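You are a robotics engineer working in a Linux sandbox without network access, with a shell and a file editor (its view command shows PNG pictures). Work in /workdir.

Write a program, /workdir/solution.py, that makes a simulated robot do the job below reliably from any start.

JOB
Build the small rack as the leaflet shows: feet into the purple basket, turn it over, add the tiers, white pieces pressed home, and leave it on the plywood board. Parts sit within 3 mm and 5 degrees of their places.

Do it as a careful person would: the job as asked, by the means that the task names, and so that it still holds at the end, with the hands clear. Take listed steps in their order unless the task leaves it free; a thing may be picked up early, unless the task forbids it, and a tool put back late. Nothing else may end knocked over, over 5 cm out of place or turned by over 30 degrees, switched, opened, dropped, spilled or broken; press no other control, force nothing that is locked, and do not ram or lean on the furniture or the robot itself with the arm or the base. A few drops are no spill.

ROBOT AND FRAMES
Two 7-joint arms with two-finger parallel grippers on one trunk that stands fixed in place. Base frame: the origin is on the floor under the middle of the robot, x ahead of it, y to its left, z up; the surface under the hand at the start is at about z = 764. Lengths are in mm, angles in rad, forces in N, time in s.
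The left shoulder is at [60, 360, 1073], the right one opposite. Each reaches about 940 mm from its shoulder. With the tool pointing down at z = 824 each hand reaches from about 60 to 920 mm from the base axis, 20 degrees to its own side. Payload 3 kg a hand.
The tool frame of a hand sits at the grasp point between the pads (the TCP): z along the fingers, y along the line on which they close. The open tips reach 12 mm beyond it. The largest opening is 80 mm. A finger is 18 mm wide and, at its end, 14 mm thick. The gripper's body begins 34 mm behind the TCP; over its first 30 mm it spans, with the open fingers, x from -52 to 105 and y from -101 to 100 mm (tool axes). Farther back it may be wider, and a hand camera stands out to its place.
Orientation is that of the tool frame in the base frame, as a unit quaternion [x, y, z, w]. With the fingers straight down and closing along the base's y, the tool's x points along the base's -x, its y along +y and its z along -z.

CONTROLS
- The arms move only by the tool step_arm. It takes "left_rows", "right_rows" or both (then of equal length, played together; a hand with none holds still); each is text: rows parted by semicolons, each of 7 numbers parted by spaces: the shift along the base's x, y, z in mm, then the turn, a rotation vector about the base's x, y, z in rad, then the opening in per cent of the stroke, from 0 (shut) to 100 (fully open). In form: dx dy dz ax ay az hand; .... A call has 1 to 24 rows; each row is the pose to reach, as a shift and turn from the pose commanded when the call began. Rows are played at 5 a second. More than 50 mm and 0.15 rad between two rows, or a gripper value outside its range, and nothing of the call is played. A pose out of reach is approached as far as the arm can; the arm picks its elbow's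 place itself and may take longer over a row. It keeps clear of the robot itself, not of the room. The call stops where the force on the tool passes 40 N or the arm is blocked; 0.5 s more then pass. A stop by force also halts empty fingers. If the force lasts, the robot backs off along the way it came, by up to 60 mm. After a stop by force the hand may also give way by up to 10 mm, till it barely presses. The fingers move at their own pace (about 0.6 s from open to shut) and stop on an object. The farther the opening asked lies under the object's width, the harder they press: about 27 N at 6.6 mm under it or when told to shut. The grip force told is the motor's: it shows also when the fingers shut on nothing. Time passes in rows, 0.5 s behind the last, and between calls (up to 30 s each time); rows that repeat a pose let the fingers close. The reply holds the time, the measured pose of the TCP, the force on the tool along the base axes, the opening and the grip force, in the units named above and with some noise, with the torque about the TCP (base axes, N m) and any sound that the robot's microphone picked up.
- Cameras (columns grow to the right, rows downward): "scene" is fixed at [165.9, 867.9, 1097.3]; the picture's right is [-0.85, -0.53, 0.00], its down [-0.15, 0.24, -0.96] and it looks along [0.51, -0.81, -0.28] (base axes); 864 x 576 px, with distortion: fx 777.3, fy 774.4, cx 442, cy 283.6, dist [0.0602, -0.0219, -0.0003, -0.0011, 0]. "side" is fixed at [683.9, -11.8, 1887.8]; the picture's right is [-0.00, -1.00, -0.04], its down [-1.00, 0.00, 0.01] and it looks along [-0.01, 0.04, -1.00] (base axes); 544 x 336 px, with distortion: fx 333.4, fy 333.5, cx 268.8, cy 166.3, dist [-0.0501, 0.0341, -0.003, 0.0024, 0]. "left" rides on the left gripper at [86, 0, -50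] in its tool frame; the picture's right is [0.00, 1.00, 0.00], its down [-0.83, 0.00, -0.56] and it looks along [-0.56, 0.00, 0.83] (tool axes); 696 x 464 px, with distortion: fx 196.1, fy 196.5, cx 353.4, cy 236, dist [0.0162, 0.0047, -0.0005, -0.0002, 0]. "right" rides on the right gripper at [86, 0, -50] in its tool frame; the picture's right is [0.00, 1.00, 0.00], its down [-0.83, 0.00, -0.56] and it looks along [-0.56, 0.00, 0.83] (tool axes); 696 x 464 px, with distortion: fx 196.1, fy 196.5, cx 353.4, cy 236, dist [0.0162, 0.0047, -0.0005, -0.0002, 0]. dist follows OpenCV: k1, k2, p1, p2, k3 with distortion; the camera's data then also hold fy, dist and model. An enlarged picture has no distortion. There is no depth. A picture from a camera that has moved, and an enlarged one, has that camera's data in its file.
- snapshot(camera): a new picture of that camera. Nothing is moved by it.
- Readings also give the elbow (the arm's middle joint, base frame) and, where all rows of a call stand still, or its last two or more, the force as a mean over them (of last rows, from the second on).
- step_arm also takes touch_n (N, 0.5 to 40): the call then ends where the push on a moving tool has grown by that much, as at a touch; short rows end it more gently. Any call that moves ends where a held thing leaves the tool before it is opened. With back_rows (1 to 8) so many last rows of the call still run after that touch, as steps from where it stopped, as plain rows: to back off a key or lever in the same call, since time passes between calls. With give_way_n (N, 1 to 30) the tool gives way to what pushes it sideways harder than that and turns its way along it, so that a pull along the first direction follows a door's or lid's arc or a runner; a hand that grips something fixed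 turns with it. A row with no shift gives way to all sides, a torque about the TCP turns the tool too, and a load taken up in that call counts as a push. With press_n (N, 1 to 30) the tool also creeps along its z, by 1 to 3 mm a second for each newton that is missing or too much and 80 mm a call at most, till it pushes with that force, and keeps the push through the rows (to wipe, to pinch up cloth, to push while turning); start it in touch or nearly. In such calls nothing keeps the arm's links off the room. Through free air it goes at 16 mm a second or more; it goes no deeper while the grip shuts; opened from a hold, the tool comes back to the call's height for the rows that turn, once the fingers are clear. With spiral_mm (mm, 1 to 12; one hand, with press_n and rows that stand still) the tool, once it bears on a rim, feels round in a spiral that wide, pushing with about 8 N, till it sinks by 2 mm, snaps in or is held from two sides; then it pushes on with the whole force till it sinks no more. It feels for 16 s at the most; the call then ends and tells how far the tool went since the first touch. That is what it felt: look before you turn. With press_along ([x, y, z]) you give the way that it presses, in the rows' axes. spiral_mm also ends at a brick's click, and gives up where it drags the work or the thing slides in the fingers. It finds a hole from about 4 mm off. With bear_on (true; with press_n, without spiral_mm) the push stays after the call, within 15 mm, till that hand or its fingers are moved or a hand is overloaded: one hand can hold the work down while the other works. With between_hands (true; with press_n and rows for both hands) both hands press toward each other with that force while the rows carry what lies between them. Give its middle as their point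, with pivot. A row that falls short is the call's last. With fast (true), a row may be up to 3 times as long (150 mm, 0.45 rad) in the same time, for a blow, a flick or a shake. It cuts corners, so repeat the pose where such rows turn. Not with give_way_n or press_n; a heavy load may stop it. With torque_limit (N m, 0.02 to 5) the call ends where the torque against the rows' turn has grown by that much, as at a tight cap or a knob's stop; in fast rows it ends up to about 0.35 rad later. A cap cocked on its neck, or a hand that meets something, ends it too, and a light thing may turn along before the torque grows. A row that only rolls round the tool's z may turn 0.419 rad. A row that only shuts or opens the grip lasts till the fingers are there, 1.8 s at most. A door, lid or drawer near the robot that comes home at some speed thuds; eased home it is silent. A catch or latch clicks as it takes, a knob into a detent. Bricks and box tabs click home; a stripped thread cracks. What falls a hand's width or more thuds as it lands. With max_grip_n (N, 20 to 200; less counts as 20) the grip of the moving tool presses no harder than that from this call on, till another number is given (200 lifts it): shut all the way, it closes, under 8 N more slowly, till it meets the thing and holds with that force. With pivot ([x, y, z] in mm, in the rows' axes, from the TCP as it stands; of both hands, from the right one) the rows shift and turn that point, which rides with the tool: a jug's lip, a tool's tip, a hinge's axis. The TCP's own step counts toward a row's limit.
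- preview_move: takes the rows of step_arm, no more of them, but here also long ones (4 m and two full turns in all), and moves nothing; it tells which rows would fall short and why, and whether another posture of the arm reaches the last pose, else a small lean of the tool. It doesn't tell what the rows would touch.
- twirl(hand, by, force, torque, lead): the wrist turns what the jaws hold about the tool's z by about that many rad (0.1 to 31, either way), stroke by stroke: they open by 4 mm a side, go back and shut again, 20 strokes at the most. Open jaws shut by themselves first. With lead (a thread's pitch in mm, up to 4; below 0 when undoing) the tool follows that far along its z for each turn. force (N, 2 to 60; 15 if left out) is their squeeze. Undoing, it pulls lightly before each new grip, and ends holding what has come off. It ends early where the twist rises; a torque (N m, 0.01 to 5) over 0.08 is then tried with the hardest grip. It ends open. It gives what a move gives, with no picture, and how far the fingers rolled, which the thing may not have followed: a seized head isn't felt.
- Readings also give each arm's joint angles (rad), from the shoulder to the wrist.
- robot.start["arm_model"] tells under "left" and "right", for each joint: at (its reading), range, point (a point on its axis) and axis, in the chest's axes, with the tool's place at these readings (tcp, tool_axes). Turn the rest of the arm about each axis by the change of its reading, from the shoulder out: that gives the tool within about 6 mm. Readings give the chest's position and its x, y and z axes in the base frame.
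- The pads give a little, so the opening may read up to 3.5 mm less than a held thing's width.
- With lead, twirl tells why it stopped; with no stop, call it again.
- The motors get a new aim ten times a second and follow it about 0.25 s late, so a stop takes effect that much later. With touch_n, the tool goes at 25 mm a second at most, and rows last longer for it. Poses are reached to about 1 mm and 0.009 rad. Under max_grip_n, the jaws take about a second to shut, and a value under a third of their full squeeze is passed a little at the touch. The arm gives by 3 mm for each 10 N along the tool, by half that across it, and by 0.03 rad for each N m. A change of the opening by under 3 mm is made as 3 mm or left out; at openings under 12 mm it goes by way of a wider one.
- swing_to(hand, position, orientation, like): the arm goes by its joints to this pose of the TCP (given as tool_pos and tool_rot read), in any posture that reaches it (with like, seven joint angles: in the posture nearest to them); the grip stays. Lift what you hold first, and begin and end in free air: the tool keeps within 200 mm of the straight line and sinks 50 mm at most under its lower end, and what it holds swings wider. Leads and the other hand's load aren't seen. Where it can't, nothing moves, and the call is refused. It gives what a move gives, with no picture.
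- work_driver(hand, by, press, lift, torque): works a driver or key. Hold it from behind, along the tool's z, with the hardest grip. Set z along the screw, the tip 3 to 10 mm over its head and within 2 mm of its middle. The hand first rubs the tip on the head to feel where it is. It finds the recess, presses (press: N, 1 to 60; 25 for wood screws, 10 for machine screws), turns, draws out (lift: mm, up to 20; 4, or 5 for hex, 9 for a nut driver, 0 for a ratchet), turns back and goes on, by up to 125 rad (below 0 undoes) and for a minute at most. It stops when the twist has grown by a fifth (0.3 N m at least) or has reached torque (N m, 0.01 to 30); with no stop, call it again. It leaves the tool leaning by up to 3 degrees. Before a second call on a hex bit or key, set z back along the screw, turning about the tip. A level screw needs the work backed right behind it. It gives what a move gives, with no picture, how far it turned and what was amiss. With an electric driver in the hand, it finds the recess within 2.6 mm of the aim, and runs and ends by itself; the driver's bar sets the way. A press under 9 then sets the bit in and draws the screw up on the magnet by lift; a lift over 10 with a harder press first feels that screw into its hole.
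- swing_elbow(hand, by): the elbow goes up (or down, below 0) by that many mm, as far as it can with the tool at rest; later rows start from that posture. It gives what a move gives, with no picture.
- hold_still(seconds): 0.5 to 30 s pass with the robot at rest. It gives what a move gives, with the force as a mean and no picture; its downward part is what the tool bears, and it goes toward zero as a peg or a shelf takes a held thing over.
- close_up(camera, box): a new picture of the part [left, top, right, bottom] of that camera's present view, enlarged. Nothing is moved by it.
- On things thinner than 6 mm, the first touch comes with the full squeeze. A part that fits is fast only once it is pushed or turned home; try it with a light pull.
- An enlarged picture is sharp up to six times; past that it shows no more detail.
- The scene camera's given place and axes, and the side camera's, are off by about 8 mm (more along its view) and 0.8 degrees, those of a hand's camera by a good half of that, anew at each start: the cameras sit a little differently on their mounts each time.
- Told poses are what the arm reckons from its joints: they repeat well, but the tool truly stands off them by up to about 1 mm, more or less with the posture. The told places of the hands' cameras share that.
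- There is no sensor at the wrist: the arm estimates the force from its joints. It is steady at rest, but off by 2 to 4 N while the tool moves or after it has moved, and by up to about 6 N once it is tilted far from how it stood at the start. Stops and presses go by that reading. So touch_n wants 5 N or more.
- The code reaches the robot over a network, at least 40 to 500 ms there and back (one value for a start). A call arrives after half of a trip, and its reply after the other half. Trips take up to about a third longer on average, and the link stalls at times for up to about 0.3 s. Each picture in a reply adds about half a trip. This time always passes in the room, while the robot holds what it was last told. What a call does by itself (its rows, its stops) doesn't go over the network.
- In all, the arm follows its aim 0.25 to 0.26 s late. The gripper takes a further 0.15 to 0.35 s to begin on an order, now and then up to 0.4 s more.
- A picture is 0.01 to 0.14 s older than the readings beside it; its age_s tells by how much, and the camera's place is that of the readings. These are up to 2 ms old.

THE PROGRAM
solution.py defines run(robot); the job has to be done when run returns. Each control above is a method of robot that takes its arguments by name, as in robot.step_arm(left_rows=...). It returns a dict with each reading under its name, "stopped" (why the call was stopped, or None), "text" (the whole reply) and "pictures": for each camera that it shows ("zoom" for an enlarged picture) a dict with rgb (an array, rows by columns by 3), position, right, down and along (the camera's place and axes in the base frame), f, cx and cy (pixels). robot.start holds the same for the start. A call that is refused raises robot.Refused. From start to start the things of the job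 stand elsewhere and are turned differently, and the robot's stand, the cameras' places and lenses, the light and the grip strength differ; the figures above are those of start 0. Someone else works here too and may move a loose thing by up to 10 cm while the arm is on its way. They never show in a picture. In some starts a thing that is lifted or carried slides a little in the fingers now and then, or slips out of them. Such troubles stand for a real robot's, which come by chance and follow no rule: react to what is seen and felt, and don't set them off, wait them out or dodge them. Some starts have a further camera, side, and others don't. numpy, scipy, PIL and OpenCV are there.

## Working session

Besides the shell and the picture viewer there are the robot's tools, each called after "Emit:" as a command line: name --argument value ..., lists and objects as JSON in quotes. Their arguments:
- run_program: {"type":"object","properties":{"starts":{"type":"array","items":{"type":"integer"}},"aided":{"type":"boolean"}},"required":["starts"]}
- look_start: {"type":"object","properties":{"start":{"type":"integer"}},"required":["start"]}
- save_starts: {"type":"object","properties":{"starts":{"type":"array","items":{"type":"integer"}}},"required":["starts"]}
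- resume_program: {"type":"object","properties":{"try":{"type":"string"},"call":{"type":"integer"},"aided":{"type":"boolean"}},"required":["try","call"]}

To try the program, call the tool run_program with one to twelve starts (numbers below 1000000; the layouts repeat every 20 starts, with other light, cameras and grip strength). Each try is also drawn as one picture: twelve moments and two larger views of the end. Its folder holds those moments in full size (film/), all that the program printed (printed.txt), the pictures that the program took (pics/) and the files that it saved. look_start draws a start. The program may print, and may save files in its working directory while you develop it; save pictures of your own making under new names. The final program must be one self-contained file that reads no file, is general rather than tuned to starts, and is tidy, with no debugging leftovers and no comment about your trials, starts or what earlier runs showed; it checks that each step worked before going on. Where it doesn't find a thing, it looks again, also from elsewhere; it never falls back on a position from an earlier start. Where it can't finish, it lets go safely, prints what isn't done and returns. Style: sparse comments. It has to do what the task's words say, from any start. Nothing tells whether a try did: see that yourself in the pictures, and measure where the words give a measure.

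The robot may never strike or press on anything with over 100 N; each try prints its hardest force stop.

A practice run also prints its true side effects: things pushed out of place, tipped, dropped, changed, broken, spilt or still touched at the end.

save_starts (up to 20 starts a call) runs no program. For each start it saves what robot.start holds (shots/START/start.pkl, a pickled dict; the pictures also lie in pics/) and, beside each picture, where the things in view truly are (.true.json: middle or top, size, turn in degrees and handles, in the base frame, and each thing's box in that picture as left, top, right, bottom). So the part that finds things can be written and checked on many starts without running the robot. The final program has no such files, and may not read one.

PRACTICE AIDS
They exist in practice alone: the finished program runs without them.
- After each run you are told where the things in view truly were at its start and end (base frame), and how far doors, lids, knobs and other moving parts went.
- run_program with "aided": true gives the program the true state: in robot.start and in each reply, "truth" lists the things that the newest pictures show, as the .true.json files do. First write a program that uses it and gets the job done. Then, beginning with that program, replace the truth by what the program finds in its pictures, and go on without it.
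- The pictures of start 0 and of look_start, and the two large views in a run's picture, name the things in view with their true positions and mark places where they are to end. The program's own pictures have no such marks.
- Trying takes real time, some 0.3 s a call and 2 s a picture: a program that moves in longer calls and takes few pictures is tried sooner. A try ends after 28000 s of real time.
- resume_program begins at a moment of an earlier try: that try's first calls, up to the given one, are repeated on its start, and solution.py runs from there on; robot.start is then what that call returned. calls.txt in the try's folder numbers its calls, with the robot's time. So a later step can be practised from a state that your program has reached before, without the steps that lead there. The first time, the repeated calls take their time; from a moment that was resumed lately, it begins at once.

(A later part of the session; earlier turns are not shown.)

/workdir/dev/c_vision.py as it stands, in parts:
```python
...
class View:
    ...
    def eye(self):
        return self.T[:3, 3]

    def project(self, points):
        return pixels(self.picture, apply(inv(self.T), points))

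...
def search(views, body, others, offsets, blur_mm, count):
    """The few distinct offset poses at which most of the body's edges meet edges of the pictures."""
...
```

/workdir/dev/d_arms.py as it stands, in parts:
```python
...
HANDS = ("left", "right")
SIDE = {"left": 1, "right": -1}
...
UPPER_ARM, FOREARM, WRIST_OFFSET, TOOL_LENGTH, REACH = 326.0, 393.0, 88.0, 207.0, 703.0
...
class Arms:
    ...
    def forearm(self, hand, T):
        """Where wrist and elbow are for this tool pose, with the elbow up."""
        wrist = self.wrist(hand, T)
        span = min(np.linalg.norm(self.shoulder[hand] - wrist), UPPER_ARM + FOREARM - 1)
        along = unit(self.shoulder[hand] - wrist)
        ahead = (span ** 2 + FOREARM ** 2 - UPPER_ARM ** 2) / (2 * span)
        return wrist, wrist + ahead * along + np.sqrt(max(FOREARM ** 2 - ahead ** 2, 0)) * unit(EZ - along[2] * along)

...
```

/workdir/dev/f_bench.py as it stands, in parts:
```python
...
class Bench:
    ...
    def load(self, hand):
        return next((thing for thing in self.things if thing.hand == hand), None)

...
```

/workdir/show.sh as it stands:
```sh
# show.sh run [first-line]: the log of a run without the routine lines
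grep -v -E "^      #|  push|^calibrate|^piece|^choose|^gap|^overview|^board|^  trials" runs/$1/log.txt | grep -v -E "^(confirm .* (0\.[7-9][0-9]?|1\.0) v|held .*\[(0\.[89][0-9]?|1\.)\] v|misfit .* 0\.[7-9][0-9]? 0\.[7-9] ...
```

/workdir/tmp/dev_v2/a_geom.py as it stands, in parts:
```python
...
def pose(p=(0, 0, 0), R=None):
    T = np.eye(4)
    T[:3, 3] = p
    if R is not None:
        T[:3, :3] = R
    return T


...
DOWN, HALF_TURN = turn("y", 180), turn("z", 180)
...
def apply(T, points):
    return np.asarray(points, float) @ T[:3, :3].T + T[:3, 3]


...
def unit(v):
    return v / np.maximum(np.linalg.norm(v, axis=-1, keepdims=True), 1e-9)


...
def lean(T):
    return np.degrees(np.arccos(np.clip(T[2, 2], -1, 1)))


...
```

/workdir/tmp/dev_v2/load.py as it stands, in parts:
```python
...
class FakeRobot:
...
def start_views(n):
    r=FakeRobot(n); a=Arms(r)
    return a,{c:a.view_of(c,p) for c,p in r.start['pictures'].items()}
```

```bash
cd /workdir; sh show.sh 019_start1 160; grep -n "EXTRA" runs/019_start1/log.txt | cut -c1-260 | head -20
```

```text
resumed ['blue', 'handle', 'handle'] [('purple', False), ('blue', False), ('handle', False), ('handle', False)]
PICK left handle [665.4 344.8 823.3 | 0.1 -0.2 0.3] [0.0 0.0 39.0 | 180.0 0.0 180.0] (6, 0.0, True) 30 26.13 849.8
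confirm handle [665.1 345.2 784.2 | 0.2 -0.2 0.2] 0.03 v003_left
TROUBLE the handle part is not where it was 
review purple [503.0 66.9 843.8 | 90.8 -0.2 0.2] 0.89
sight handle [513.7 197.2 780.9 | -0.3 0.0 -96.8] 0.89 v004_left
sight handle [513.7 197.7 781.5 | -0.2 -0.1 -93.4] 0.85 v008_left
PICK right handle [665.1 -125.3 823.1 | -0.2 0.1 0.2] [0.0 0.0 39.0 | 180.0 0.0 180.0] (6, 0.0, True) 30 28.81 897.9
SEAT right handle [505.4 -19.4 1086.4 | 0.7 0.6 0.4] 522.49 920.0
DRAW OUT left handle [513.7 197.7 781.5 | -0.2 -0.1 -93.4] [513.8 213.9 797.4 | -90.0 -22.0 0.0] [0.0 75.0 -0.0 | 0.0 0.0 0.0] -120.3
TROUBLE row 11 (left hand): the arm was blocked (forearm on something outside)
DRAW OUT left handle [513.7 197.7 781.5 | -0.2 -0.1 -93.4] [522.8 235.1 794.3 | 90.0 35.0 -0.0] [0.0 75.0 0.0 | 0.0 0.0 0.0] -119.88
  unwound left
review purple [504.0 66.1 844.1 | 90.9 -0.1 0.2] 0.89
sight handle [513.2 194.2 782.4 | -0.5 0.2 -96.2] 0.89 v017_left
sight handle [513.9 194.1 781.5 | -0.4 -0.1 -94.7] 0.86 v021_left
DRAW OUT left handle [513.9 194.1 781.5 | -0.4 -0.1 -94.7] [528.9 204.3 797.4 | -90.0 -22.0 0.0] [0.0 75.0 -0.0 | 0.0 0.0 0.0] -110.49
TROUBLE row 13 (left hand): the arm was blocked (forearm on something outside)
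DRAW OUT left handle [513.9 194.1 781.5 | -0.4 -0.1 -94.7] [505.0 205.6 797.8 | -90.0 -22.0 0.0] [0.0 75.0 -0.0 | 0.0 0.0 0.0] -114.63
TROUBLE row 10 (left hand): the arm was blocked (forearm on something outside)
DRAW OUT left handle [513.9 194.1 781.5 | -0.4 -0.1 -94.7] [514.2 231.7 795.9 | 90.0 35.0 -0.0] [0.0 75.0 0.0 | 0.0 0.0 0.0] -118.78
  unwound left
review purple [509.0 63.8 843.6 | 91.0 -0.3 0.2] 0.9
sight handle [513.3 192.7 783.6 | 179.6 0.0 101.5] 0.91 v025_left
sight handle [513.7 192.7 782.3 | -0.4 0.1 -94.5] 0.9 v029_left
DRAW OUT left handle [513.7 192.7 782.3 | -0.4 0.1 -94.5] [519.9 233.3 796.6 | 90.0 35.0 -0.0] [0.0 75.0 0.0 | 0.0 0.0 0.0] -118.86
review purple [508.8 63.7 843.9 | 91.0 -0.2 0.2] 0.9
sight handle [513.4 193.1 781.4 | -0.3 -0.2 -94.6] 0.9 v033_left
sight handle [513.5 193.1 781.8 | -0.5 -0.2 -94.0] 0.87 v037_left
DRAW OUT left handle [513.5 193.1 781.8 | -0.5 -0.2 -94.0] [521.9 236.4 796.8 | 90.0 35.0 -0.0] [0.0 75.0 0.0 | 0.0 0.0 0.0] -117.75
review purple [508.9 63.7 843.9 | 91.0 -0.2 0.2] 0.89
sight handle [513.6 191.3 781.4 | -0.1 -0.2 -95.5] 0.91 v041_left
sight handle [513.7 191.4 781.5 | -0.3 0.1 -93.9] 0.84 v045_left
DRAW OUT left handle [513.7 191.4 781.5 | -0.3 0.1 -93.9] [516.8 201.5 795.1 | -90.0 -22.0 0.0] [0.0 75.0 -0.0 | 0.0 0.0 0.0] -117.28
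TROUBLE row 13 (left hand): the arm was blocked (forearm on something outside)
DRAW OUT left handle [513.7 191.4 781.5 | -0.3 0.1 -93.9] [514.0 235.0 796.1 | 90.0 35.0 -0.0] [0.0 75.0 0.0 | 0.0 0.0 0.0] -116.95
  unwound left
review purple [508.9 63.9 844.0 | 90.9 -0.1 0.1] 0.9
sight handle [513.5 189.7 781.7 | 0.1 -0.0 -95.0] 0.91 v049_left
sight handle [513.9 189.8 782.0 | -0.0 -0.0 -94.8] 0.85 v053_left
DRAW OUT left handle [513.9 189.8 782.0 | -0.0 -0.0 -94.8] [496.0 214.9 794.1 | -90.0 -22.0 0.0] [0.0 75.0 -0.0 | 0.0 0.0 0.0] -108.76
TROUBLE row 11 (left hand): the arm was blocked (forearm on something outside)
DRAW OUT left handle [513.9 189.8 782.0 | -0.0 -0.0 -94.8] [495.5 231.7 796.5 | 90.0 35.0 -0.0] [0.0 75.0 0.0 | 0.0 0.0 0.0] -113.96
review purple [509.3 63.6 843.8 | 90.8 -0.1 0.2] 0.9
sight handle [513.7 193.7 783.6 | 0.7 0.1 -99.5] 0.92 v057_left
sight handle [514.3 194.0 782.0 | 0.6 -0.1 -95.5] 0.87 v061_left
DRAW OUT left handle [514.3 194.0 782.0 | 0.6 -0.1 -95.5] [532.2 236.0 796.1 | 90.0 35.0 -0.0] [0.0 75.0 0.0 | 0.0 0.0 0.0] -116.62
review purple [530.5 36.3 843.9 | 86.7 -0.2 0.2] 0.89
sight handle [514.1 193.5 779.9 | -179.4 0.4 92.0] 0.91 v065_left
sight handle [514.2 193.7 780.4 | 0.7 -0.7 -92.2] 0.87 v069_left
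PICK left handle [566.2 187.0 791.0 | -89.5 -17.2 0.8] [52.0 -9.7 -7.7 | 90.0 -75.0 180.0] (9, 24.0, False) 33 60.19 1437.6
TROUBLE row 12 (left hand): the arm was blocked (forearm on something outside)
PICK left handle [462.2 185.7 789.7 | -89.5 -17.2 0.8] [-52.0 -9.7 -7.7 | 90.0 -75.0 180.0] (9, 24.0, False) 33 54.6 1458.5
HAND OVER left handle [561.8 10.6 1201.5 | 145.5 32.7 -93.1] [606.1 -30.4 1115.9 | -148.6 18.3 118.9] [52.0 3.5 -14.3 | 90.0 -15.0 0.0] 1479.2
held handle [0.1 0.2 -1.7 | -0.3 0.0 0.2] [0.73 0.73 0.79 0.79] v075_right
held handle [-0.1 -0.3 0.3 | -0.0 0.0 -0.1] [0.76 0.75 0.76 0.76] v076_right
HAND OVER right handle [560.3 -113.2 1123.0 | 174.9 -9.0 79.2] [565.0 -75.1 1199.0 | -56.5 -75.9 155.4] [-14.0 0.0 39.0 | 180.0 0.0 180.0] 1510.8
SEAT left handle [522.3 121.4 1087.7 | -3.4 0.4 0.0] 487.35 1537.0
51:      #44 t936 r p[ 506.  -20. 1087.] e[0.2 0.2 7.1] a[ 0.2 -0.  -0.4] F[ 2. -2. 16.] gap5.3 st519 w[ 2. 63. 35.] q[ 18.   1.  19. 115.   1.  63.  35.] EXTRA ['heard: snap']
63:      #55 t963 l p[517. 216. 870.] e[ 3.1  2.4 57.3] a[-0.  -0.4  0.3] F[-1. -0.  1.] gap0.0 st372 w[ -34.   41. -107.] q[  -5.    9.   19.  143.   41.   28. -112.] EXTRA ['the left forearm leant on something, up to 38 N', 'stops so far: 1', 'stopped in row
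65:      #57 t966 l p[517. 216. 870.] e[0. 0. 0.] a[0. 0. 0.] F[-1. -0.  1.] gap0.0 st373 w[ -34.   41. -107.] q[  -5.    9.   19.  143.   41.   28. -112.] EXTRA ['stops so far: 1']
66:      #58 t968 l p[517. 234. 912.] e[ 0.1  0.9 -0.3] a[0. 0. 0.] F[-0. -1.  2.] gap0.0 st371 w[ -34.   42. -110.] q[  -6.    3.   18.  143.   38.   35. -110.] EXTRA ['stops so far: 1']
70:      #59 t973 l p[ 520.  235. 1035.] e[-0.1  0.9  0. ] a[ 0.2 -0.2 -0.1] F[-1.  0.  1.] gap0.0 st423 w[ 0. 54. 15.] q[-17. -12.  32. 135.   7.  55.  10.] EXTRA ['stops so far: 1']
71:      #60 t978 l p[523. 235. 812.] e[-0.   0.2 -0.7] a[0.1 0.  0.1] F[-1. -0.  2.] gap0.0 st385 w[-48.  50.  57.] q[-22.  23.  30. 138.  55.  29.  46.] EXTRA ['stops so far: 1']
72:      #61 t980 l p[523. 236. 794.] e[-0.   1.1  1.8] a[ 0.2 -0.1  0.1] F[-1. -1.  2.] gap0.0 st389 w[-48.  50.  57.] q[-22.  26.  30. 138.  56.  27.  44.] EXTRA ['stops so far: 1', "stopped in row 7 (left hand): the force on the tool changed by as much as w
73:      #62 t983 l p[523. 311. 792.] e[ 0.  -0.4  0.4] a[0. 0. 0.] F[-2. -1.  2.] gap0.0 st393 w[-44.  54.  51.] q[-26.  25.  25. 138.  51.  33.  40.] EXTRA ['stops so far: 1']
74:      #63 t985 l p[522. 311. 852.] e[-0.7 -0.1 -0.1] a[0. 0. 0.] F[ 0. -0.  2.] gap0.0 st382 w[-44.  55.  51.] q[-27.  14.  25. 140.  49.  40.  45.] EXTRA ['stops so far: 1']
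75:      #64 t988 l p[ 503.  329. 1096.] e[-0.1 -0.2 -0.2] a[-0.1  0.  -0.2] F[-1. -1.  2.] gap79.9 st473 w[-19.  83.  17.] q[-24. -10.  18. 124.  23.  84.  18.] EXTRA ['stops so far: 1']
76:      #65 t992 l p[ 473.  358. 1075.] e[ 0.  -0.4  0.1] a[ 0.1  0.3 -0.1] F[-1.  0.  2.] gap79.9 st398 w[  5.  65. -54.] q[-16. -23.  17. 140.   2.  65. -60.] EXTRA ['stops so far: 1']
77:      #67 t995 l p[ 511.  291. 1168.] e[-0.6 -0.7  0.2] a[ 0.  -0.   0.1] F[-0.  0.  2.] gap79.9 st563 w[ -2. 103.   5.] q[-22.  -2.  29. 104.   3. 103.   4.] EXTRA ['stops so far: 1']
78:      #69 t997 l p[ 358.  296. 1121.] e[ 0.4 -0.2  0. ] a[-0.2 -0.   0.2] F[-0. -0.  2.] gap79.9 st306 w[ 2. 68. 12.] q[-14. -57.  21. 157.  19.  71.  -7.] EXTRA ['stops so far: 1']
79:      #71 t1001 l p[ 472.  197. 1165.] e[-0.1 -0.3 -0. ] a[-0.1  0.1 -0.1] F[-1. -1.  2.] gap79.9 st465 w[-5. 75. 83.] q[-38. -33.  47. 125.  28.  82.  64.] EXTRA ['stops so far: 1']
83:      #73 t1016 l p[ 479.  284. 1152.] e[-0.1 -0.2  0.1] a[-0.3  0.1 -0.2] F[ 0. -0.  2.] gap79.9 st453 w[  4.  76. -51.] q[-18. -25.  26. 129.   7.  76. -61.] EXTRA ['stops so far: 1']
84:      #75 t1020 l p[ 518.  212. 1164.] e[-0.  -0.8 -0.5] a[-0.1  0.2  0.1] F[-1.  1.  1.] gap79.9 st577 w[ -7. 102.  15.] q[-23.   2.  38. 100.   6. 102.  17.] EXTRA ['stops so far: 1']
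85:      #77 t1022 l p[ 369.  230. 1170.] e[-0.  -0.1  0.3] a[-0.1  0.1  0.1] F[-1. -1.  0.] gap79.9 st365 w[ 3. 72. 19.] q[-14. -53.  27. 146.  22.  77.  -5.] EXTRA ['stops so far: 1']
86:      #79 t1026 l p[ 478.  136. 1167.] e[-0.1 -0.8  0.1] a[-0.2  0.   0.1] F[ 0. -0.  1.] gap79.9 st488 w[-5. 74. 89.] q[-42. -32.  56. 120.  32.  82.  69.] EXTRA ['stops so far: 1']
91:      #81 t1038 l p[ 512.  182. 1098.] e[-0.3 -0.9 -0.3] a[ 0.1  0.1 -0.3] F[-2.  0.  2.] gap0.0 st418 w[-19.  52. -36.] q[-20. -20.  34. 135.  32.  57. -43.] EXTRA ['stops so far: 1']
92:      #82 t1042 l p[535. 206. 874.] e[ 6.3  2.  60.9] a[-0.2 -1.2 -0.3] F[-1. -1.  2.] gap0.0 st390 w[ -35.   40. -108.] q[ -16.   12.   30.  140.   34.   27. -107.] EXTRA ['the left forearm leant on something, up to 70 N', 'hardest press of base, trunk or 
```

View /workdir/runs/019_start1/film.png

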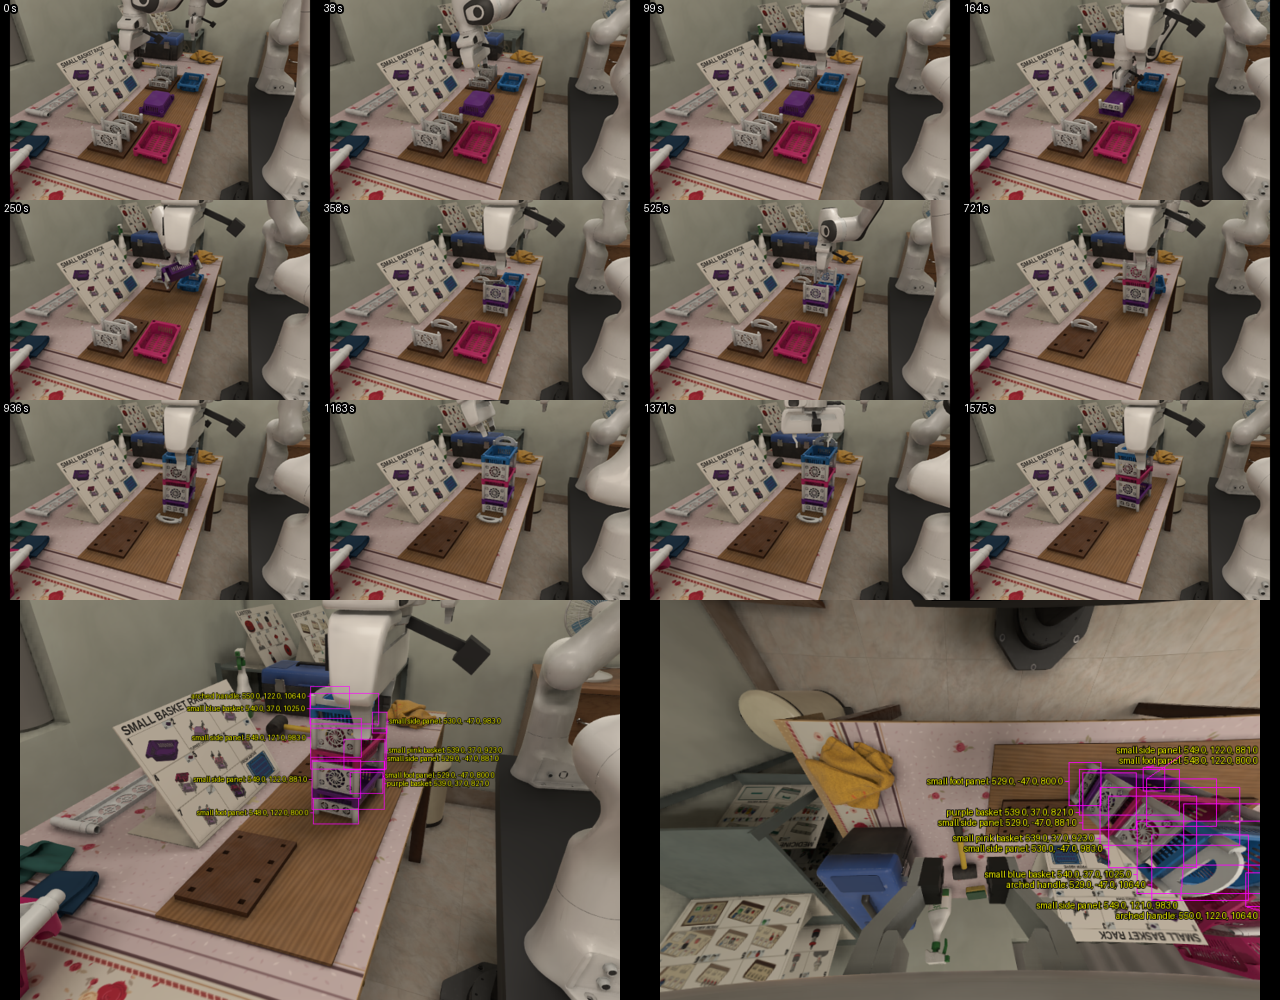

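```bash
cd /workdir; grep -E "leant|hardest" runs/019_start1/log.txt | sed -e "s/the commanded pose is now the measured one//" | cut -c1-420 | awk 'NR<=2 || /leant/' | head -12; tail -8 runs/019_start1/log.txt | cut -c1-150; tail -4 runs/019_start1/calls.txt
```

```text
      #55 t963 l p[517. 216. 870.] e[ 3.1  2.4 57.3] a[-0.  -0.4  0.3] F[-1. -0.  1.] gap0.0 st372 w[ -34.   41. -107.] q[  -5.    9.   19.  143.   41.   28. -112.] EXTRA ['the left forearm leant on something, up to 38 N', 'stops so far: 1', 'stopped in row 11 (left hand): the arm was blocked (forearm on something outside); ']
      #82 t1042 l p[535. 206. 874.] e[ 6.3  2.  60.9] a[-0.2 -1.2 -0.3] F[-1. -1.  2.] gap0.0 st390 w[ -35.   40. -108.] q[ -16.   12.   30.  140.   34.   27. -107.] EXTRA ['the left forearm leant on something, up to 70 N', 'hardest press of base, trunk or arm so far: 53 N', 'stops so far: 2', 'stopped in row 13 (left hand): the arm was blocked (forearm on something outside); ']
      #86 t1051 l p[512. 203. 860.] e[ 6.9 -2.6 46.8] a[-0.5 -0.9 -0.2] F[ 1. -0.  2.] gap0.0 st369 w[ -35.   41. -107.] q[ -14.   12.   30.  143.   40.   25. -111.] EXTRA ['the left forearm leant on something, up to 97 N', 'hardest press of base, trunk or arm so far: 70 N', 'stops so far: 3', 'stopped in row 10 (left hand): the arm was blocked (forearm on something outside); ']
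      #88 t1055 l p[512. 203. 860.] e[0.1 0.  0. ] a[0. 0. 0.] F[ 0. -0.  2.] gap0.0 st370 w[ -35.   41. -107.] q[ -14.   12.   30.  143.   40.   25. -111.] EXTRA ['the left forearm leant on something, up to 12 N', 'hardest press of base, trunk or arm so far: 70 N', 'stops so far: 3']
      #89 t1056 l p[510. 221. 900.] e[-1.6  0.7 -1.1] a[ 0.   0.2 -0. ] F[-1. -1.  2.] gap0.0 st364 w[ -35.   42. -109.] q[ -16.    4.   29.  144.   39.   32. -110.] EXTRA ['the left forearm leant on something, up to 11 N', 'hardest press of base, trunk or arm so far: 70 N', 'stops so far: 3']
      #155 t1242 l p[520. 204. 872.] e[ 2.7  2.2 58.5] a[-0.5 -0.6 -0.3] F[-0. -1.  2.] gap0.0 st377 w[ -35.   41. -107.] q[ -87.  -47.  100.  137.   83.   67. -132.] EXTRA ['the left forearm leant on something, up to 38 N', 'hardest press of base, trunk or arm so far: 70 N', 'stops so far: 4', 'stopped in row 13 (left hand): the arm was blocked (forearm on something outside); ']
      #182 t1320 l p[498. 217. 865.] e[ 2.5  1.9 51.5] a[-0.7  0.   0.9] F[-1. -1.  0.] gap0.0 st355 w[ -35.   42. -107.] q[ -83.  -65.   94.  141.   94.   84. -134.] EXTRA ['the left forearm leant on something, up to 29 N', 'hardest press of base, trunk or arm so far: 70 N', 'stops so far: 5', 'stopped in row 11 (left hand): the arm was blocked (forearm on something outside); ']
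      #209 t1393 l p[535. 234. 805.] e[ 2.5 -2.1 11.1] a[-0.4 -0.8  0.1] F[-1. -0.  2.] gap0.0 st396 w[-49.  50.  56.] q[-98. -77. 102. 134. 111. 100.  37.] EXTRA ['the left forearm leant on something, up to 45 N', 'hardest press of base, trunk or arm so far: 70 N', 'stops so far: 6', 'stopped in row 5 (left hand): the arm was blocked (forearm on something outside); ']
      #210 t1396 l p[535. 309. 804.] e[ 0.7 -0.1  1.8] a[-0.1 -0.2  0.1] F[-1. -0.  2.] gap0.0 st400 w[-45.  54.  50.] q[-108.  -79.  101.  134.  107.  105.   30.] EXTRA ['the left forearm leant on something, up to 33 N', 'hardest press of base, trunk or arm so far: 70 N', 'stops so far: 6']
      #211 t1398 l p[535. 309. 862.] e[ 0.   0.2 -0.3] a[-0.   0.   0.1] F[-2. -1.  3.] gap0.0 st391 w[-45.  55.  50.] q[-105.  -76.   93.  135.  101.  108.   32.] EXTRA ['the left forearm leant on something, up to 17 N', 'hardest press of base, trunk or arm so far: 70 N', 'stops so far: 6']
      #230 t1453 l p[567. 198. 861.] e[ 1.9 -1.6 30. ] a[-0.7  0.1  2. ] F[-2. -1.  2.] gap32.7 st425 w[-28.  38. -98.] q[ -91.  -68.   98.  128.   92.   81. -126.] EXTRA ['the left forearm leant on something, up to 27 N', 'hardest press of base, trunk or arm so far: 70 N', 'stops so far: 7', 'stopped in row 12 (left hand): the arm was blocked (forearm on something outside); ']
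      #232 t1457 l p[567. 198. 861.] e[0. 0. 0.] a[0. 0. 0.] F[-2. -1.  2.] gap32.7 st425 w[-28.  38. -98.] q[ -91.  -68.   98.  128.   92.   81. -126.] EXTRA ['the left forearm leant on something, up to 12 N', 'hardest press of base, trunk or arm so far: 70 N', 'stops so far: 7']
  push [ 1.2 -0.2 -0.9] [-1.  1. 20.] heard: snap
      #280 t1557 l p[ 536.  123. 1088.] e[ 0.1 -0.2  0.2] a[-0.   0.   0.3] F[-1. -1.  1.] gap5.6 st490 w[ 1. 62. 21.] q[  5.  -5.  21. 121.   1.  61.
      #281 t1559 l p[ 536.  123. 1088.] e[ 0.1 -0.2  0.2] a[-0.   0.   0.3] F[-0. -0.  2.] gap18.5 st490 w[ 1. 62. 21.] q[  5.  -5.  21. 121.   1.  61
      #282 t1560 l p[ 534.  123. 1129.] e[-0.2  0.  -0.1] a[-0.   0.   0.3] F[-0. -1.  1.] gap18.5 st509 w[ 1. 68. 21.] q[  5.  -6.  21. 117.   2.  67
      #283 t1563 l p[ 519.   68. 1180.] e[0.7 0.2 0.8] a[0.1 0.3 0.3] F[-0. -0.  2.] gap79.9 st537 w[ -2.  71. -26.] q[ 10.  -7.  21. 111.   5.  71. -
      #285 t1567 l p[ 517.    8. 1179.] e[-0.  -0.2  0.1] a[ 0.  -0.2  0.4] F[-1. -1.  1.] gap79.9 st581 w[ 5. 79. 97.] q[12.  3. 28. 99. -7. 79. 97.]
misfit handle [0.3 0.5 -0.5 | 0.1 -0.2 0.2] 0.9 0.88 [538.7 37.1 844.2 | 83.3 -0.0 0.2] v081_left
      #287 t1573 l p[ 380.  504. 1172.] e[-0.2  0.5 -0.2] a[-0.   0.   0.3] F[-0. -0.  1.] gap79.9 st403 w[  0.  79. -24.] q[ -2. -40. -17. 139. -11. 
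659 1567.0 s step_arm
660 1567.2 s close_up
661 1573.4 s step_arm
662 1574.7 s swing_elbow
```

```bash
cd /workdir; grep -l "leant" runs/*/log.txt; cat > tmp/fk.py <<'EOF'
exec(open('/workdir/dev/load.py').read())
import re
def frames(start,hand,q):
    m=start['arm_model'][hand]; chest=np.array(start['chest position']); T=np.eye(4); out=[]
    for a,p,ax,qq in zip(m['at'],m['point'],m['axis'],q):
        p=np.array(p)+chest; out.append((apply(T,p),T[:3,:3]@ax))
        T=T@pose(p)@pose(R=Rotation.from_rotvec(np.array(ax)*(qq-a)).as_matrix())@pose(-p)
    return out,apply(T,np.array(m['tcp'])+chest)
if __name__=='__main__':
  r=FakeRobot(1); a=Arms(r); m=r.start['arm_model']['left']; print({k:np.round(v,2).tolist() for k,v in m.items()})
  for l in open('/workdir/runs/019_start1/log.txt'):
    if 'blocked' in l and l.startswith('   '):
        q=np.radians([float(x) for x in re.search(r'q\[([^\]]*)\]',l).group(1).split()])
        f,tcp=frames(r.start,'left',q)
        print(l.split()[0],tcp.round(),'elbow',f[3][0].round(),'wrist',f[5][0].round(),'axis6',f[5][1].round(2),'axis5',f[4][1].round(2))
EOF
python tmp/fk.py
```

```text
runs/016_start0/log.txt
runs/019_start1/log.txtTraceback (most recent call last):
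  File "/workdir/tmp/fk.py", line 10, in <module>
    r=FakeRobot(1); a=Arms(r); m=r.start['arm_model']['left']; print({k:np.round(v,2).tolist() for k,v in m.items()})
                                                                        ~~~~~~~~^^^^^
    return _wrapfunc(a, 'round', decimals=decimals, out=out)
    return _wrapit(obj, method, *args, **kwds)
    result = getattr(arr, method)(*args, **kwds)
numpy._core._exceptions._UFuncOutputCastingError: Cannot cast ufunc 'multiply' output from dtype('float64') to dtype('bool') with casting rule 'same_kind'
```

```bash
cd /workdir; sed -i 's/print({k:np.round(v,2).tolist() for k,v in m.items()})/print(m)/' tmp/fk.py; python tmp/fk.py; grep leant runs/016_start0/log.txt | cut -c1-330; grep -B12 -m1 leant runs/016_start0/log.txt | grep -v "^      #" | cut -c1-200; ls runs/019_start1/film
```

```text
{'at': [0.18658, 0.22113, 0.09425, 1.81252, -0.02286, 1.10881, 0.2885], 'range': [[-2.86234, 2.86234], [-1.72788, 1.72788], [-2.86234, 2.86234], [0.10472, 3.03687], [-2.86234, 2.86234], [-0.57596, 3.12414], [-3.64774, 2.07694]], 'point': [[60.0, 360.0, 0.0], [60.0, 360.0, 0.0], [128.1, 347.1, 308.3], [205.4, 324.7, 290.3], [570.7, 218.1, 193.0], [570.7, 218.1, 193.0], [655.1, 193.1, 86.0]], 'axis': [[0.0, 0.0, -1.0], [0.1854, 0.9827, 0.0], [-0.2156, 0.0407, -0.9756], [0.2748, 0.9613, -0.0206], [-0.8582, 0.2549, 0.4456], [0.2847, 0.9586, -0.0001], [-0.0001, 0.0002, 1.0]], 'slides': [False, False, False, False, False, False, False], 'tcp': [655.1, 193.0, -14.0], 'tool_axes': [[-1.0, 0.0002, -0.0001], [0.0002, 1.0, -0.0002], [0.0001, -0.0002, -1.0]]}
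#55 [518. 224. 872.] elbow [ 188.  344. 1373.] wrist [ 433.  269. 1075.] axis6 [-0.38  0.85 -0.35] axis5 [-0.45  0.16  0.88]
#82 [538. 216. 876.] elbow [ 202.  358. 1367.] wrist [ 449.  267. 1076.] axis6 [-0.29  0.89 -0.36] axis5 [-0.46  0.2   0.87]
#86 [514. 206. 860.] elbow [ 201.  353. 1367.] wrist [ 430.  257. 1062.] axis6 [-0.36  0.86 -0.37] axis5 [-0.41  0.21  0.89]
#155 [519. 202. 871.] elbow [ 128.  115. 1278.] wrist [ 452.  225. 1084.] axis6 [-0.66  0.7  -0.28] axis5 [-0.69 -0.42  0.59]
#182 [498. 215. 863.] elbow [ 106.   63. 1202.] wrist [ 435.  239. 1078.] axis6 [-0.7   0.65 -0.28] axis5 [-0.71 -0.6   0.37]
#209 [536. 230. 805.] elbow [ 183.   63. 1128.] wrist [ 480.  293. 1013.] axis6 [-0.79  0.5  -0.36] axis5 [-0.61 -0.73  0.3 ]
#230 [565. 200. 858.] elbow [ 147.   64. 1181.] wrist [ 494.  211. 1071.] axis6 [-0.63  0.74 -0.25] axis5 [-0.77 -0.54  0.33]
      #409 t777 r p[ 767. -178.  867.] e[ 0.9 -0.9  2.9] a[ 0.2 -0.4 -0.5] F[-2. -2. -0.] gap29.4 st640 w[ 1. 53. 15.] q[21. 46. -8. 81.  8. 53. 11.] EXTRA ['the right forearm leant on something, up to 13 N']
      #411 t778 r p[ 766. -176.  848.] e[ 0.7 -0.1  0.6] a[ 0.   0.2 -0.3] F[-2. -2. -1.] gap29.4 st643 w[ 0. 53. 15.] q[21. 48. -8. 80.  8. 53. 11.] EXTRA ['the right forearm leant on something, up to 18 N']
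  push [ 0.1  0.4 -1. ] [-2. -0. 18.] heard: snap
misfit handle [0.3 -0.0 0.1 | 0.0 0.1 0.9] 0.82 0.93 [610.1 19.8 844.1 | 90.4 -0.0 -0.1] v104_left
choose [[63.0]] 0 0
PICK right handle [765.9 -176.7 822.0 | -0.1 -0.1 0.4] [0.0 0.0 39.0 | 180.0 0.0 180.0] (6, 0.0, True) 30 32.52 764.7
00_0s.png
01_38s.png
02_99s.png
03_164s.png
04_250s.png
05_358s.png
06_525s.png
07_721s.png
08_936s.png
09_1163s.png
10_1371s.png
11_1575s.png
```

```bash
cd /workdir; cat > tmp/t10.py <<'EOF'
exec(open('/workdir/tmp/fk.py').read().split("if __name__")[0])
ims=[]
for n in range(20):
    a,vs=start_views(n)
    if 'side' not in vs: continue
    v=vs['side']; im=cv2.resize(v.picture['rgb'][...,::-1],None,fx=2.2,fy=2.2,interpolation=cv2.INTER_CUBIC)
    for h in HANDS:
        f,tcp=frames(a.robot.start,h,a.now[h+'_joint angles'])
        w,ax6=f[5]; ax5=f[4][1]
        for s in (-130,-55,0,55,130):
            for b in (0,100,200):
                p=v.project(np.array([w+s*ax6+b*ax5]))[0]*2.2
                cv2.circle(im,(int(p[0]),int(p[1])),3,(0,0,255) if s>0 else (0,255,0),-1)
    ims.append(im)
    if len(ims)==1: break
cv2.imwrite('/workdir/tmp/arm.png',np.vstack(ims))
EOF
python tmp/t10.py
```

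```text
(no output)
```

View /workdir/tmp/arm.png

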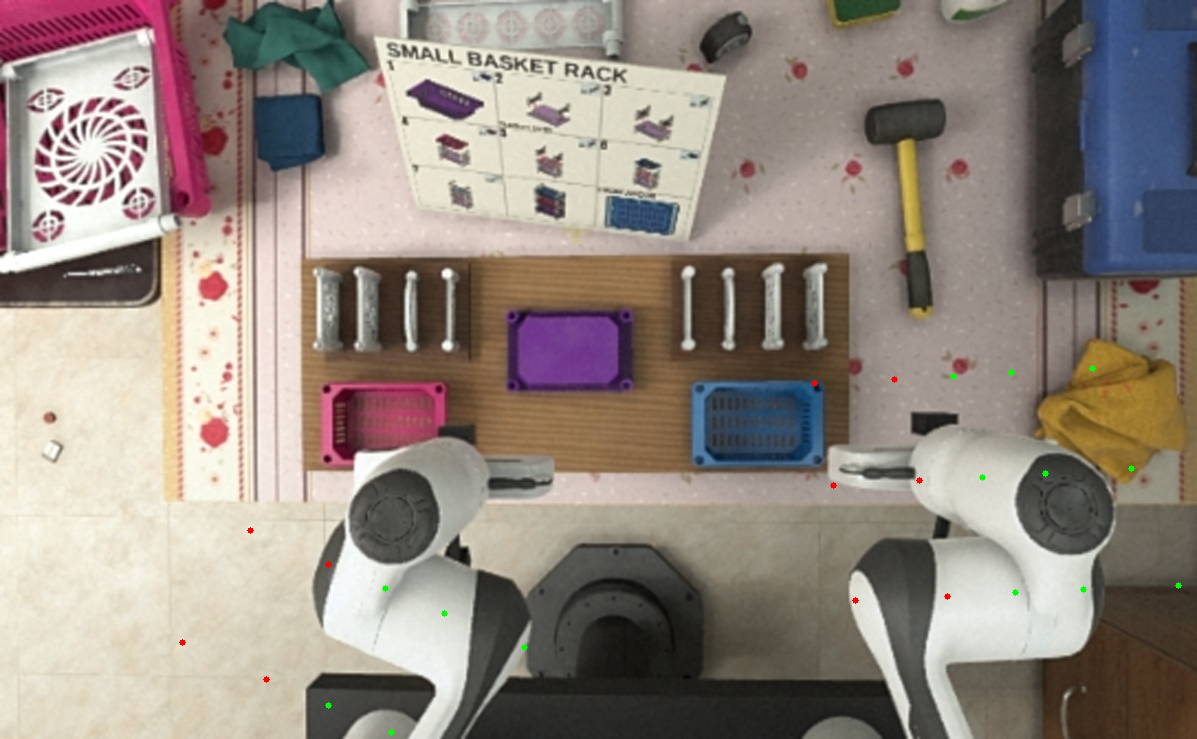

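```bash
cd /workdir; cat > tmp/t11.py <<'EOF'
exec(open('/workdir/tmp/fk.py').read().split("if __name__")[0])
r=FakeRobot(1); a=Arms(r)
def toolpose(hand,q):
    m=r.start['arm_model'][hand]; chest=np.array(r.start['chest position']); T=np.eye(4)
    for at,p,ax,qq in zip(m['at'],m['point'],m['axis'],q):
        p=np.array(p)+chest; T=T@pose(p)@pose(R=Rotation.from_rotvec(np.array(ax)*(qq-at)).as_matrix())@pose(-p)
    return T@pose(np.array(m['tcp'])+chest,np.array(m['tool_axes']).T)
def model(hand,T,it):
    wrist,elbow=a.forearm(hand,T); hub=T[:3,3]-TOOL_LENGTH*T[:3,2]; z=T[:3,2]
    o=unit(wrist-hub)
    if it:
        b=elbow-hub+it*(a.shoulder[hand]-hub); o=unit(b-(b@z)*z)
    w=hub+88*o
    return w, w-SIDE[hand]*65*np.cross(z,o), elbow
rows=[]
for run in sorted(glob.glob('/workdir/runs/01[4-9]*/log.txt')):
    last=''
    for l in open(run):
        if not l.startswith('      #'):
            if l.split()[0] in('PICK','SEAT','DRAW','HAND','PRESS','TROUBLE'): last=' '.join(l.split()[:3])
            continue
        h={'l':'left','r':'right'}[l.split()[2]]
        q=np.radians([float(x) for x in re.search(r'q\[([^\]]*)\]',l).group(1).split()])
        T=toolpose(h,q)
        if T[2,3]>880: continue
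        f,_=frames(r.start,h,q); w=f[5][0]; lobe=w-SIDE[h]*65*f[5][1]
        e=[np.linalg.norm(model(h,T,it)[1]-lobe) for it in (0,1e-6,0.3,1)]
        rows.append((run.split('/')[-2],last,l.split()[0],lean(T@DOWN),np.abs(q[:3:2]).max(),np.linalg.norm(model(h,T,0)[2]-f[3][0]),*e))
A=np.array([r_[3:] for r_ in rows])
for name,m in (('upright',A[:,0]<10),('tilted',A[:,0]>=10)):
    for cn,c in (('c<0.7',A[:,1]<0.7),('0.7-1.1',(A[:,1]>=0.7)&(A[:,1]<1.1)),('>1.1',A[:,1]>=1.1)):
        s=A[m&c]
        if len(s): print(name,cn,len(s),'elbow',np.percentile(s[:,2],[50,95]).round(),'lobe',np.percentile(s[:,3:],[50,95,100],axis=0).round().T.tolist())
EOF
python tmp/t11.py
```

```text
upright c<0.7 829 elbow [17. 71.] lobe [[8.0, 31.0, 51.0], [7.0, 30.0, 44.0], [7.0, 30.0, 46.0], [8.0, 30.0, 48.0]]
upright 0.7-1.1 65 elbow [ 52. 147.] lobe [[26.0, 50.0, 52.0], [21.0, 50.0, 52.0], [21.0, 50.0, 52.0], [23.0, 50.0, 52.0]]
upright >1.1 51 elbow [145. 310.] lobe [[52.0, 86.0, 87.0], [55.0, 86.0, 86.0], [55.0, 86.0, 86.0], [54.0, 86.0, 87.0]]
tilted c<0.7 145 elbow [12. 69.] lobe [[14.0, 55.0, 74.0], [10.0, 22.0, 30.0], [11.0, 29.0, 32.0], [12.0, 38.0, 49.0]]
tilted 0.7-1.1 14 elbow [43. 70.] lobe [[65.0, 89.0, 89.0], [5.0, 51.0, 52.0], [23.0, 65.0, 65.0], [41.0, 76.0, 76.0]]
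tilted >1.1 35 elbow [270. 364.] lobe [[90.0, 95.0, 95.0], [36.0, 59.0, 63.0], [53.0, 69.0, 72.0], [68.0, 79.0, 80.0]]
```

```bash
cd /workdir; for f in runs/00*/printed.txt runs/01[0-5]*/printed.txt; do if grep -q "Trouble" $f; then echo $f $(grep -m3 Trouble $f | cut -c1-70); fi; done; ls runs | wc -l; for r in 014_start25 014_start30; do sh show.sh $r 120 | head -12; done
```

```text
runs/010_start21/printed.txt raise Trouble("the %s part is not where it was" % thing.name) <run_path>.Trouble: the pink part is not where it was
runs/011_start23/printed.txt Trouble: the pink part did not go into its place Trouble: the pink part did not go into its place
runs/012_start24/printed.txt Trouble: the handle part is not home Trouble: the handle part is not home Trouble: the handle part is not home
runs/012_start25/printed.txt Trouble: the foot part is not seen in its place Trouble: the foot part is not seen in its place Trouble: the foot part is not seen in its place
runs/012_start29/printed.txt Trouble: the right arm fell short
runs/012_start32/printed.txt Trouble: the blue part is not where it was
runs/012_start33/printed.txt Trouble: the blue part is not where it was Trouble: the handle part is not home Trouble: the handle part is not home
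runs/012_start34/printed.txt Trouble: stopped in row 4 (right hand): the held thing left the tool;
runs/012_start36/printed.txt Trouble: the foot part is not seen in its place
runs/014_start30/printed.txt Trouble: the blue part is not seen in its place Trouble: the blue part was not found again Trouble: the left arm fell short
runs/015_start36/printed.txt Trouble: the purple part was not made out in the hand
47
spot purple [(0.55, '[647.7 181.4 818.9 | 90.6 0.3 -0.8]'), (0.94, '[655.0 159.5 772.1 | 89.9 -0.0 -179.9]')]
spot pink [(0.97, '[547.2 434.8 818.2 | 90.0 -0.1 0.1]'), (0.4, '[547.9 392.4 773.6 | 0.8 3.3 -177.7]')]
spot blue [(0.98, '[546.9 -115.2 817.9 | 89.9 -0.2 0.0]'), (0.39, '[548.2 -72.2 772.7 | -1.1 3.9 177.7]')]
PICK left foot [715.2 334.5 817.7 | -0.0 0.1 -0.1] [0.0 0.0 34.0 | 180.0 0.0 180.0] (6, 0.0, True) 30 28.61 70.8
SEAT left foot [655.0 74.9 833.1 | 0.1 0.1 -0.2] 572.7 103.4
PICK left foot [714.8 -15.3 818.1 | -0.0 -0.0 -0.4] [0.0 0.0 34.0 | 180.0 0.0 180.0] (6, 0.0, True) 30 36.06 129.5
SEAT left foot [655.6 245.4 832.8 | -0.3 0.0 0.2] 519.83 140.4
PICK left purple [657.1 248.4 833.4 | -0.6 0.1 -0.1] [85.0 -0.0 -61.0 | -90.0 0.0 0.0] (6, 0.0, False) 30 26.43 167.4
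HAND OVER left purple [504.0 57.0 1032.1 | 173.2 11.9 -79.5] [533.9 8.4 1133.0 | 146.3 -76.5 125.0] [0.0 55.5 -8.0 | -18
set down row 7 (right hand): touch
PICK left side [715.2 454.8 852.5 | -0.0 -0.1 -0.2] [0.0 0.0 68.5 | 180.0 0.0 180.0] (6, 0.0, True) 30 29.21 221.4
SEAT left side [549.8 202.7 912.7 | -0.2 -0.3 -0.3] 427.77 238.5
spot purple [(0.5, '[745.7 224.8 816.2 | 90.2 -1.2 1.5]'), (0.91, '[755.1 209.5 772.7 | 89.9 0.0 179.9]')]
spot pink [(0.97, '[647.6 484.6 817.9 | 89.9 0.3 -0.2]'), (0.46, '[659.0 500.6 773.1 | 90.4 -1.1 -177.1]')]
spot blue [(0.93, '[647.1 -64.7 818.4 | 90.0 -0.1 -0.3]'), (0.42, '[648.3 -64.4 780.3 | 89.8 -0.7 -179.6]')]
PICK left foot [815.2 384.4 818.6 | -0.1 -0.0 -0.3] [0.0 0.0 34.0 | 180.0 0.0 180.0] (6, 0.0, True) 30 35.77 81.2
SEAT left foot [755.0 123.9 833.9 | -0.0 0.1 -0.4] 646.59 116.3
PICK left foot [813.9 35.1 821.1 | 0.1 -21.1 -0.5] [-0.8 0.0 36.0 | 180.0 21.0 180.0] (6, 12.6, True) 30 56.65 146.5
SEAT left foot [755.5 291.1 835.0 | 0.4 -20.9 -0.6] 548.42 159.1
PICK left purple [756.3 290.4 833.3 | 0.8 -0.1 -0.1] [85.0 -0.0 -61.0 | -90.0 0.0 0.0] (6, 0.0, False) 30 30.89 192.8
HAND OVER left purple [606.0 7.0 1032.3 | 152.9 12.0 -80.9] [618.4 -45.8 1133.0 | 122.3 -75.9 129.2] [0.0 55.5 -8.0 | -1
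  unwound right
held purple [-0.5 -0.2 1.3 | 0.3 0.5 0.4] [0.79] v041_right
set down row 8 (right hand): touch
```

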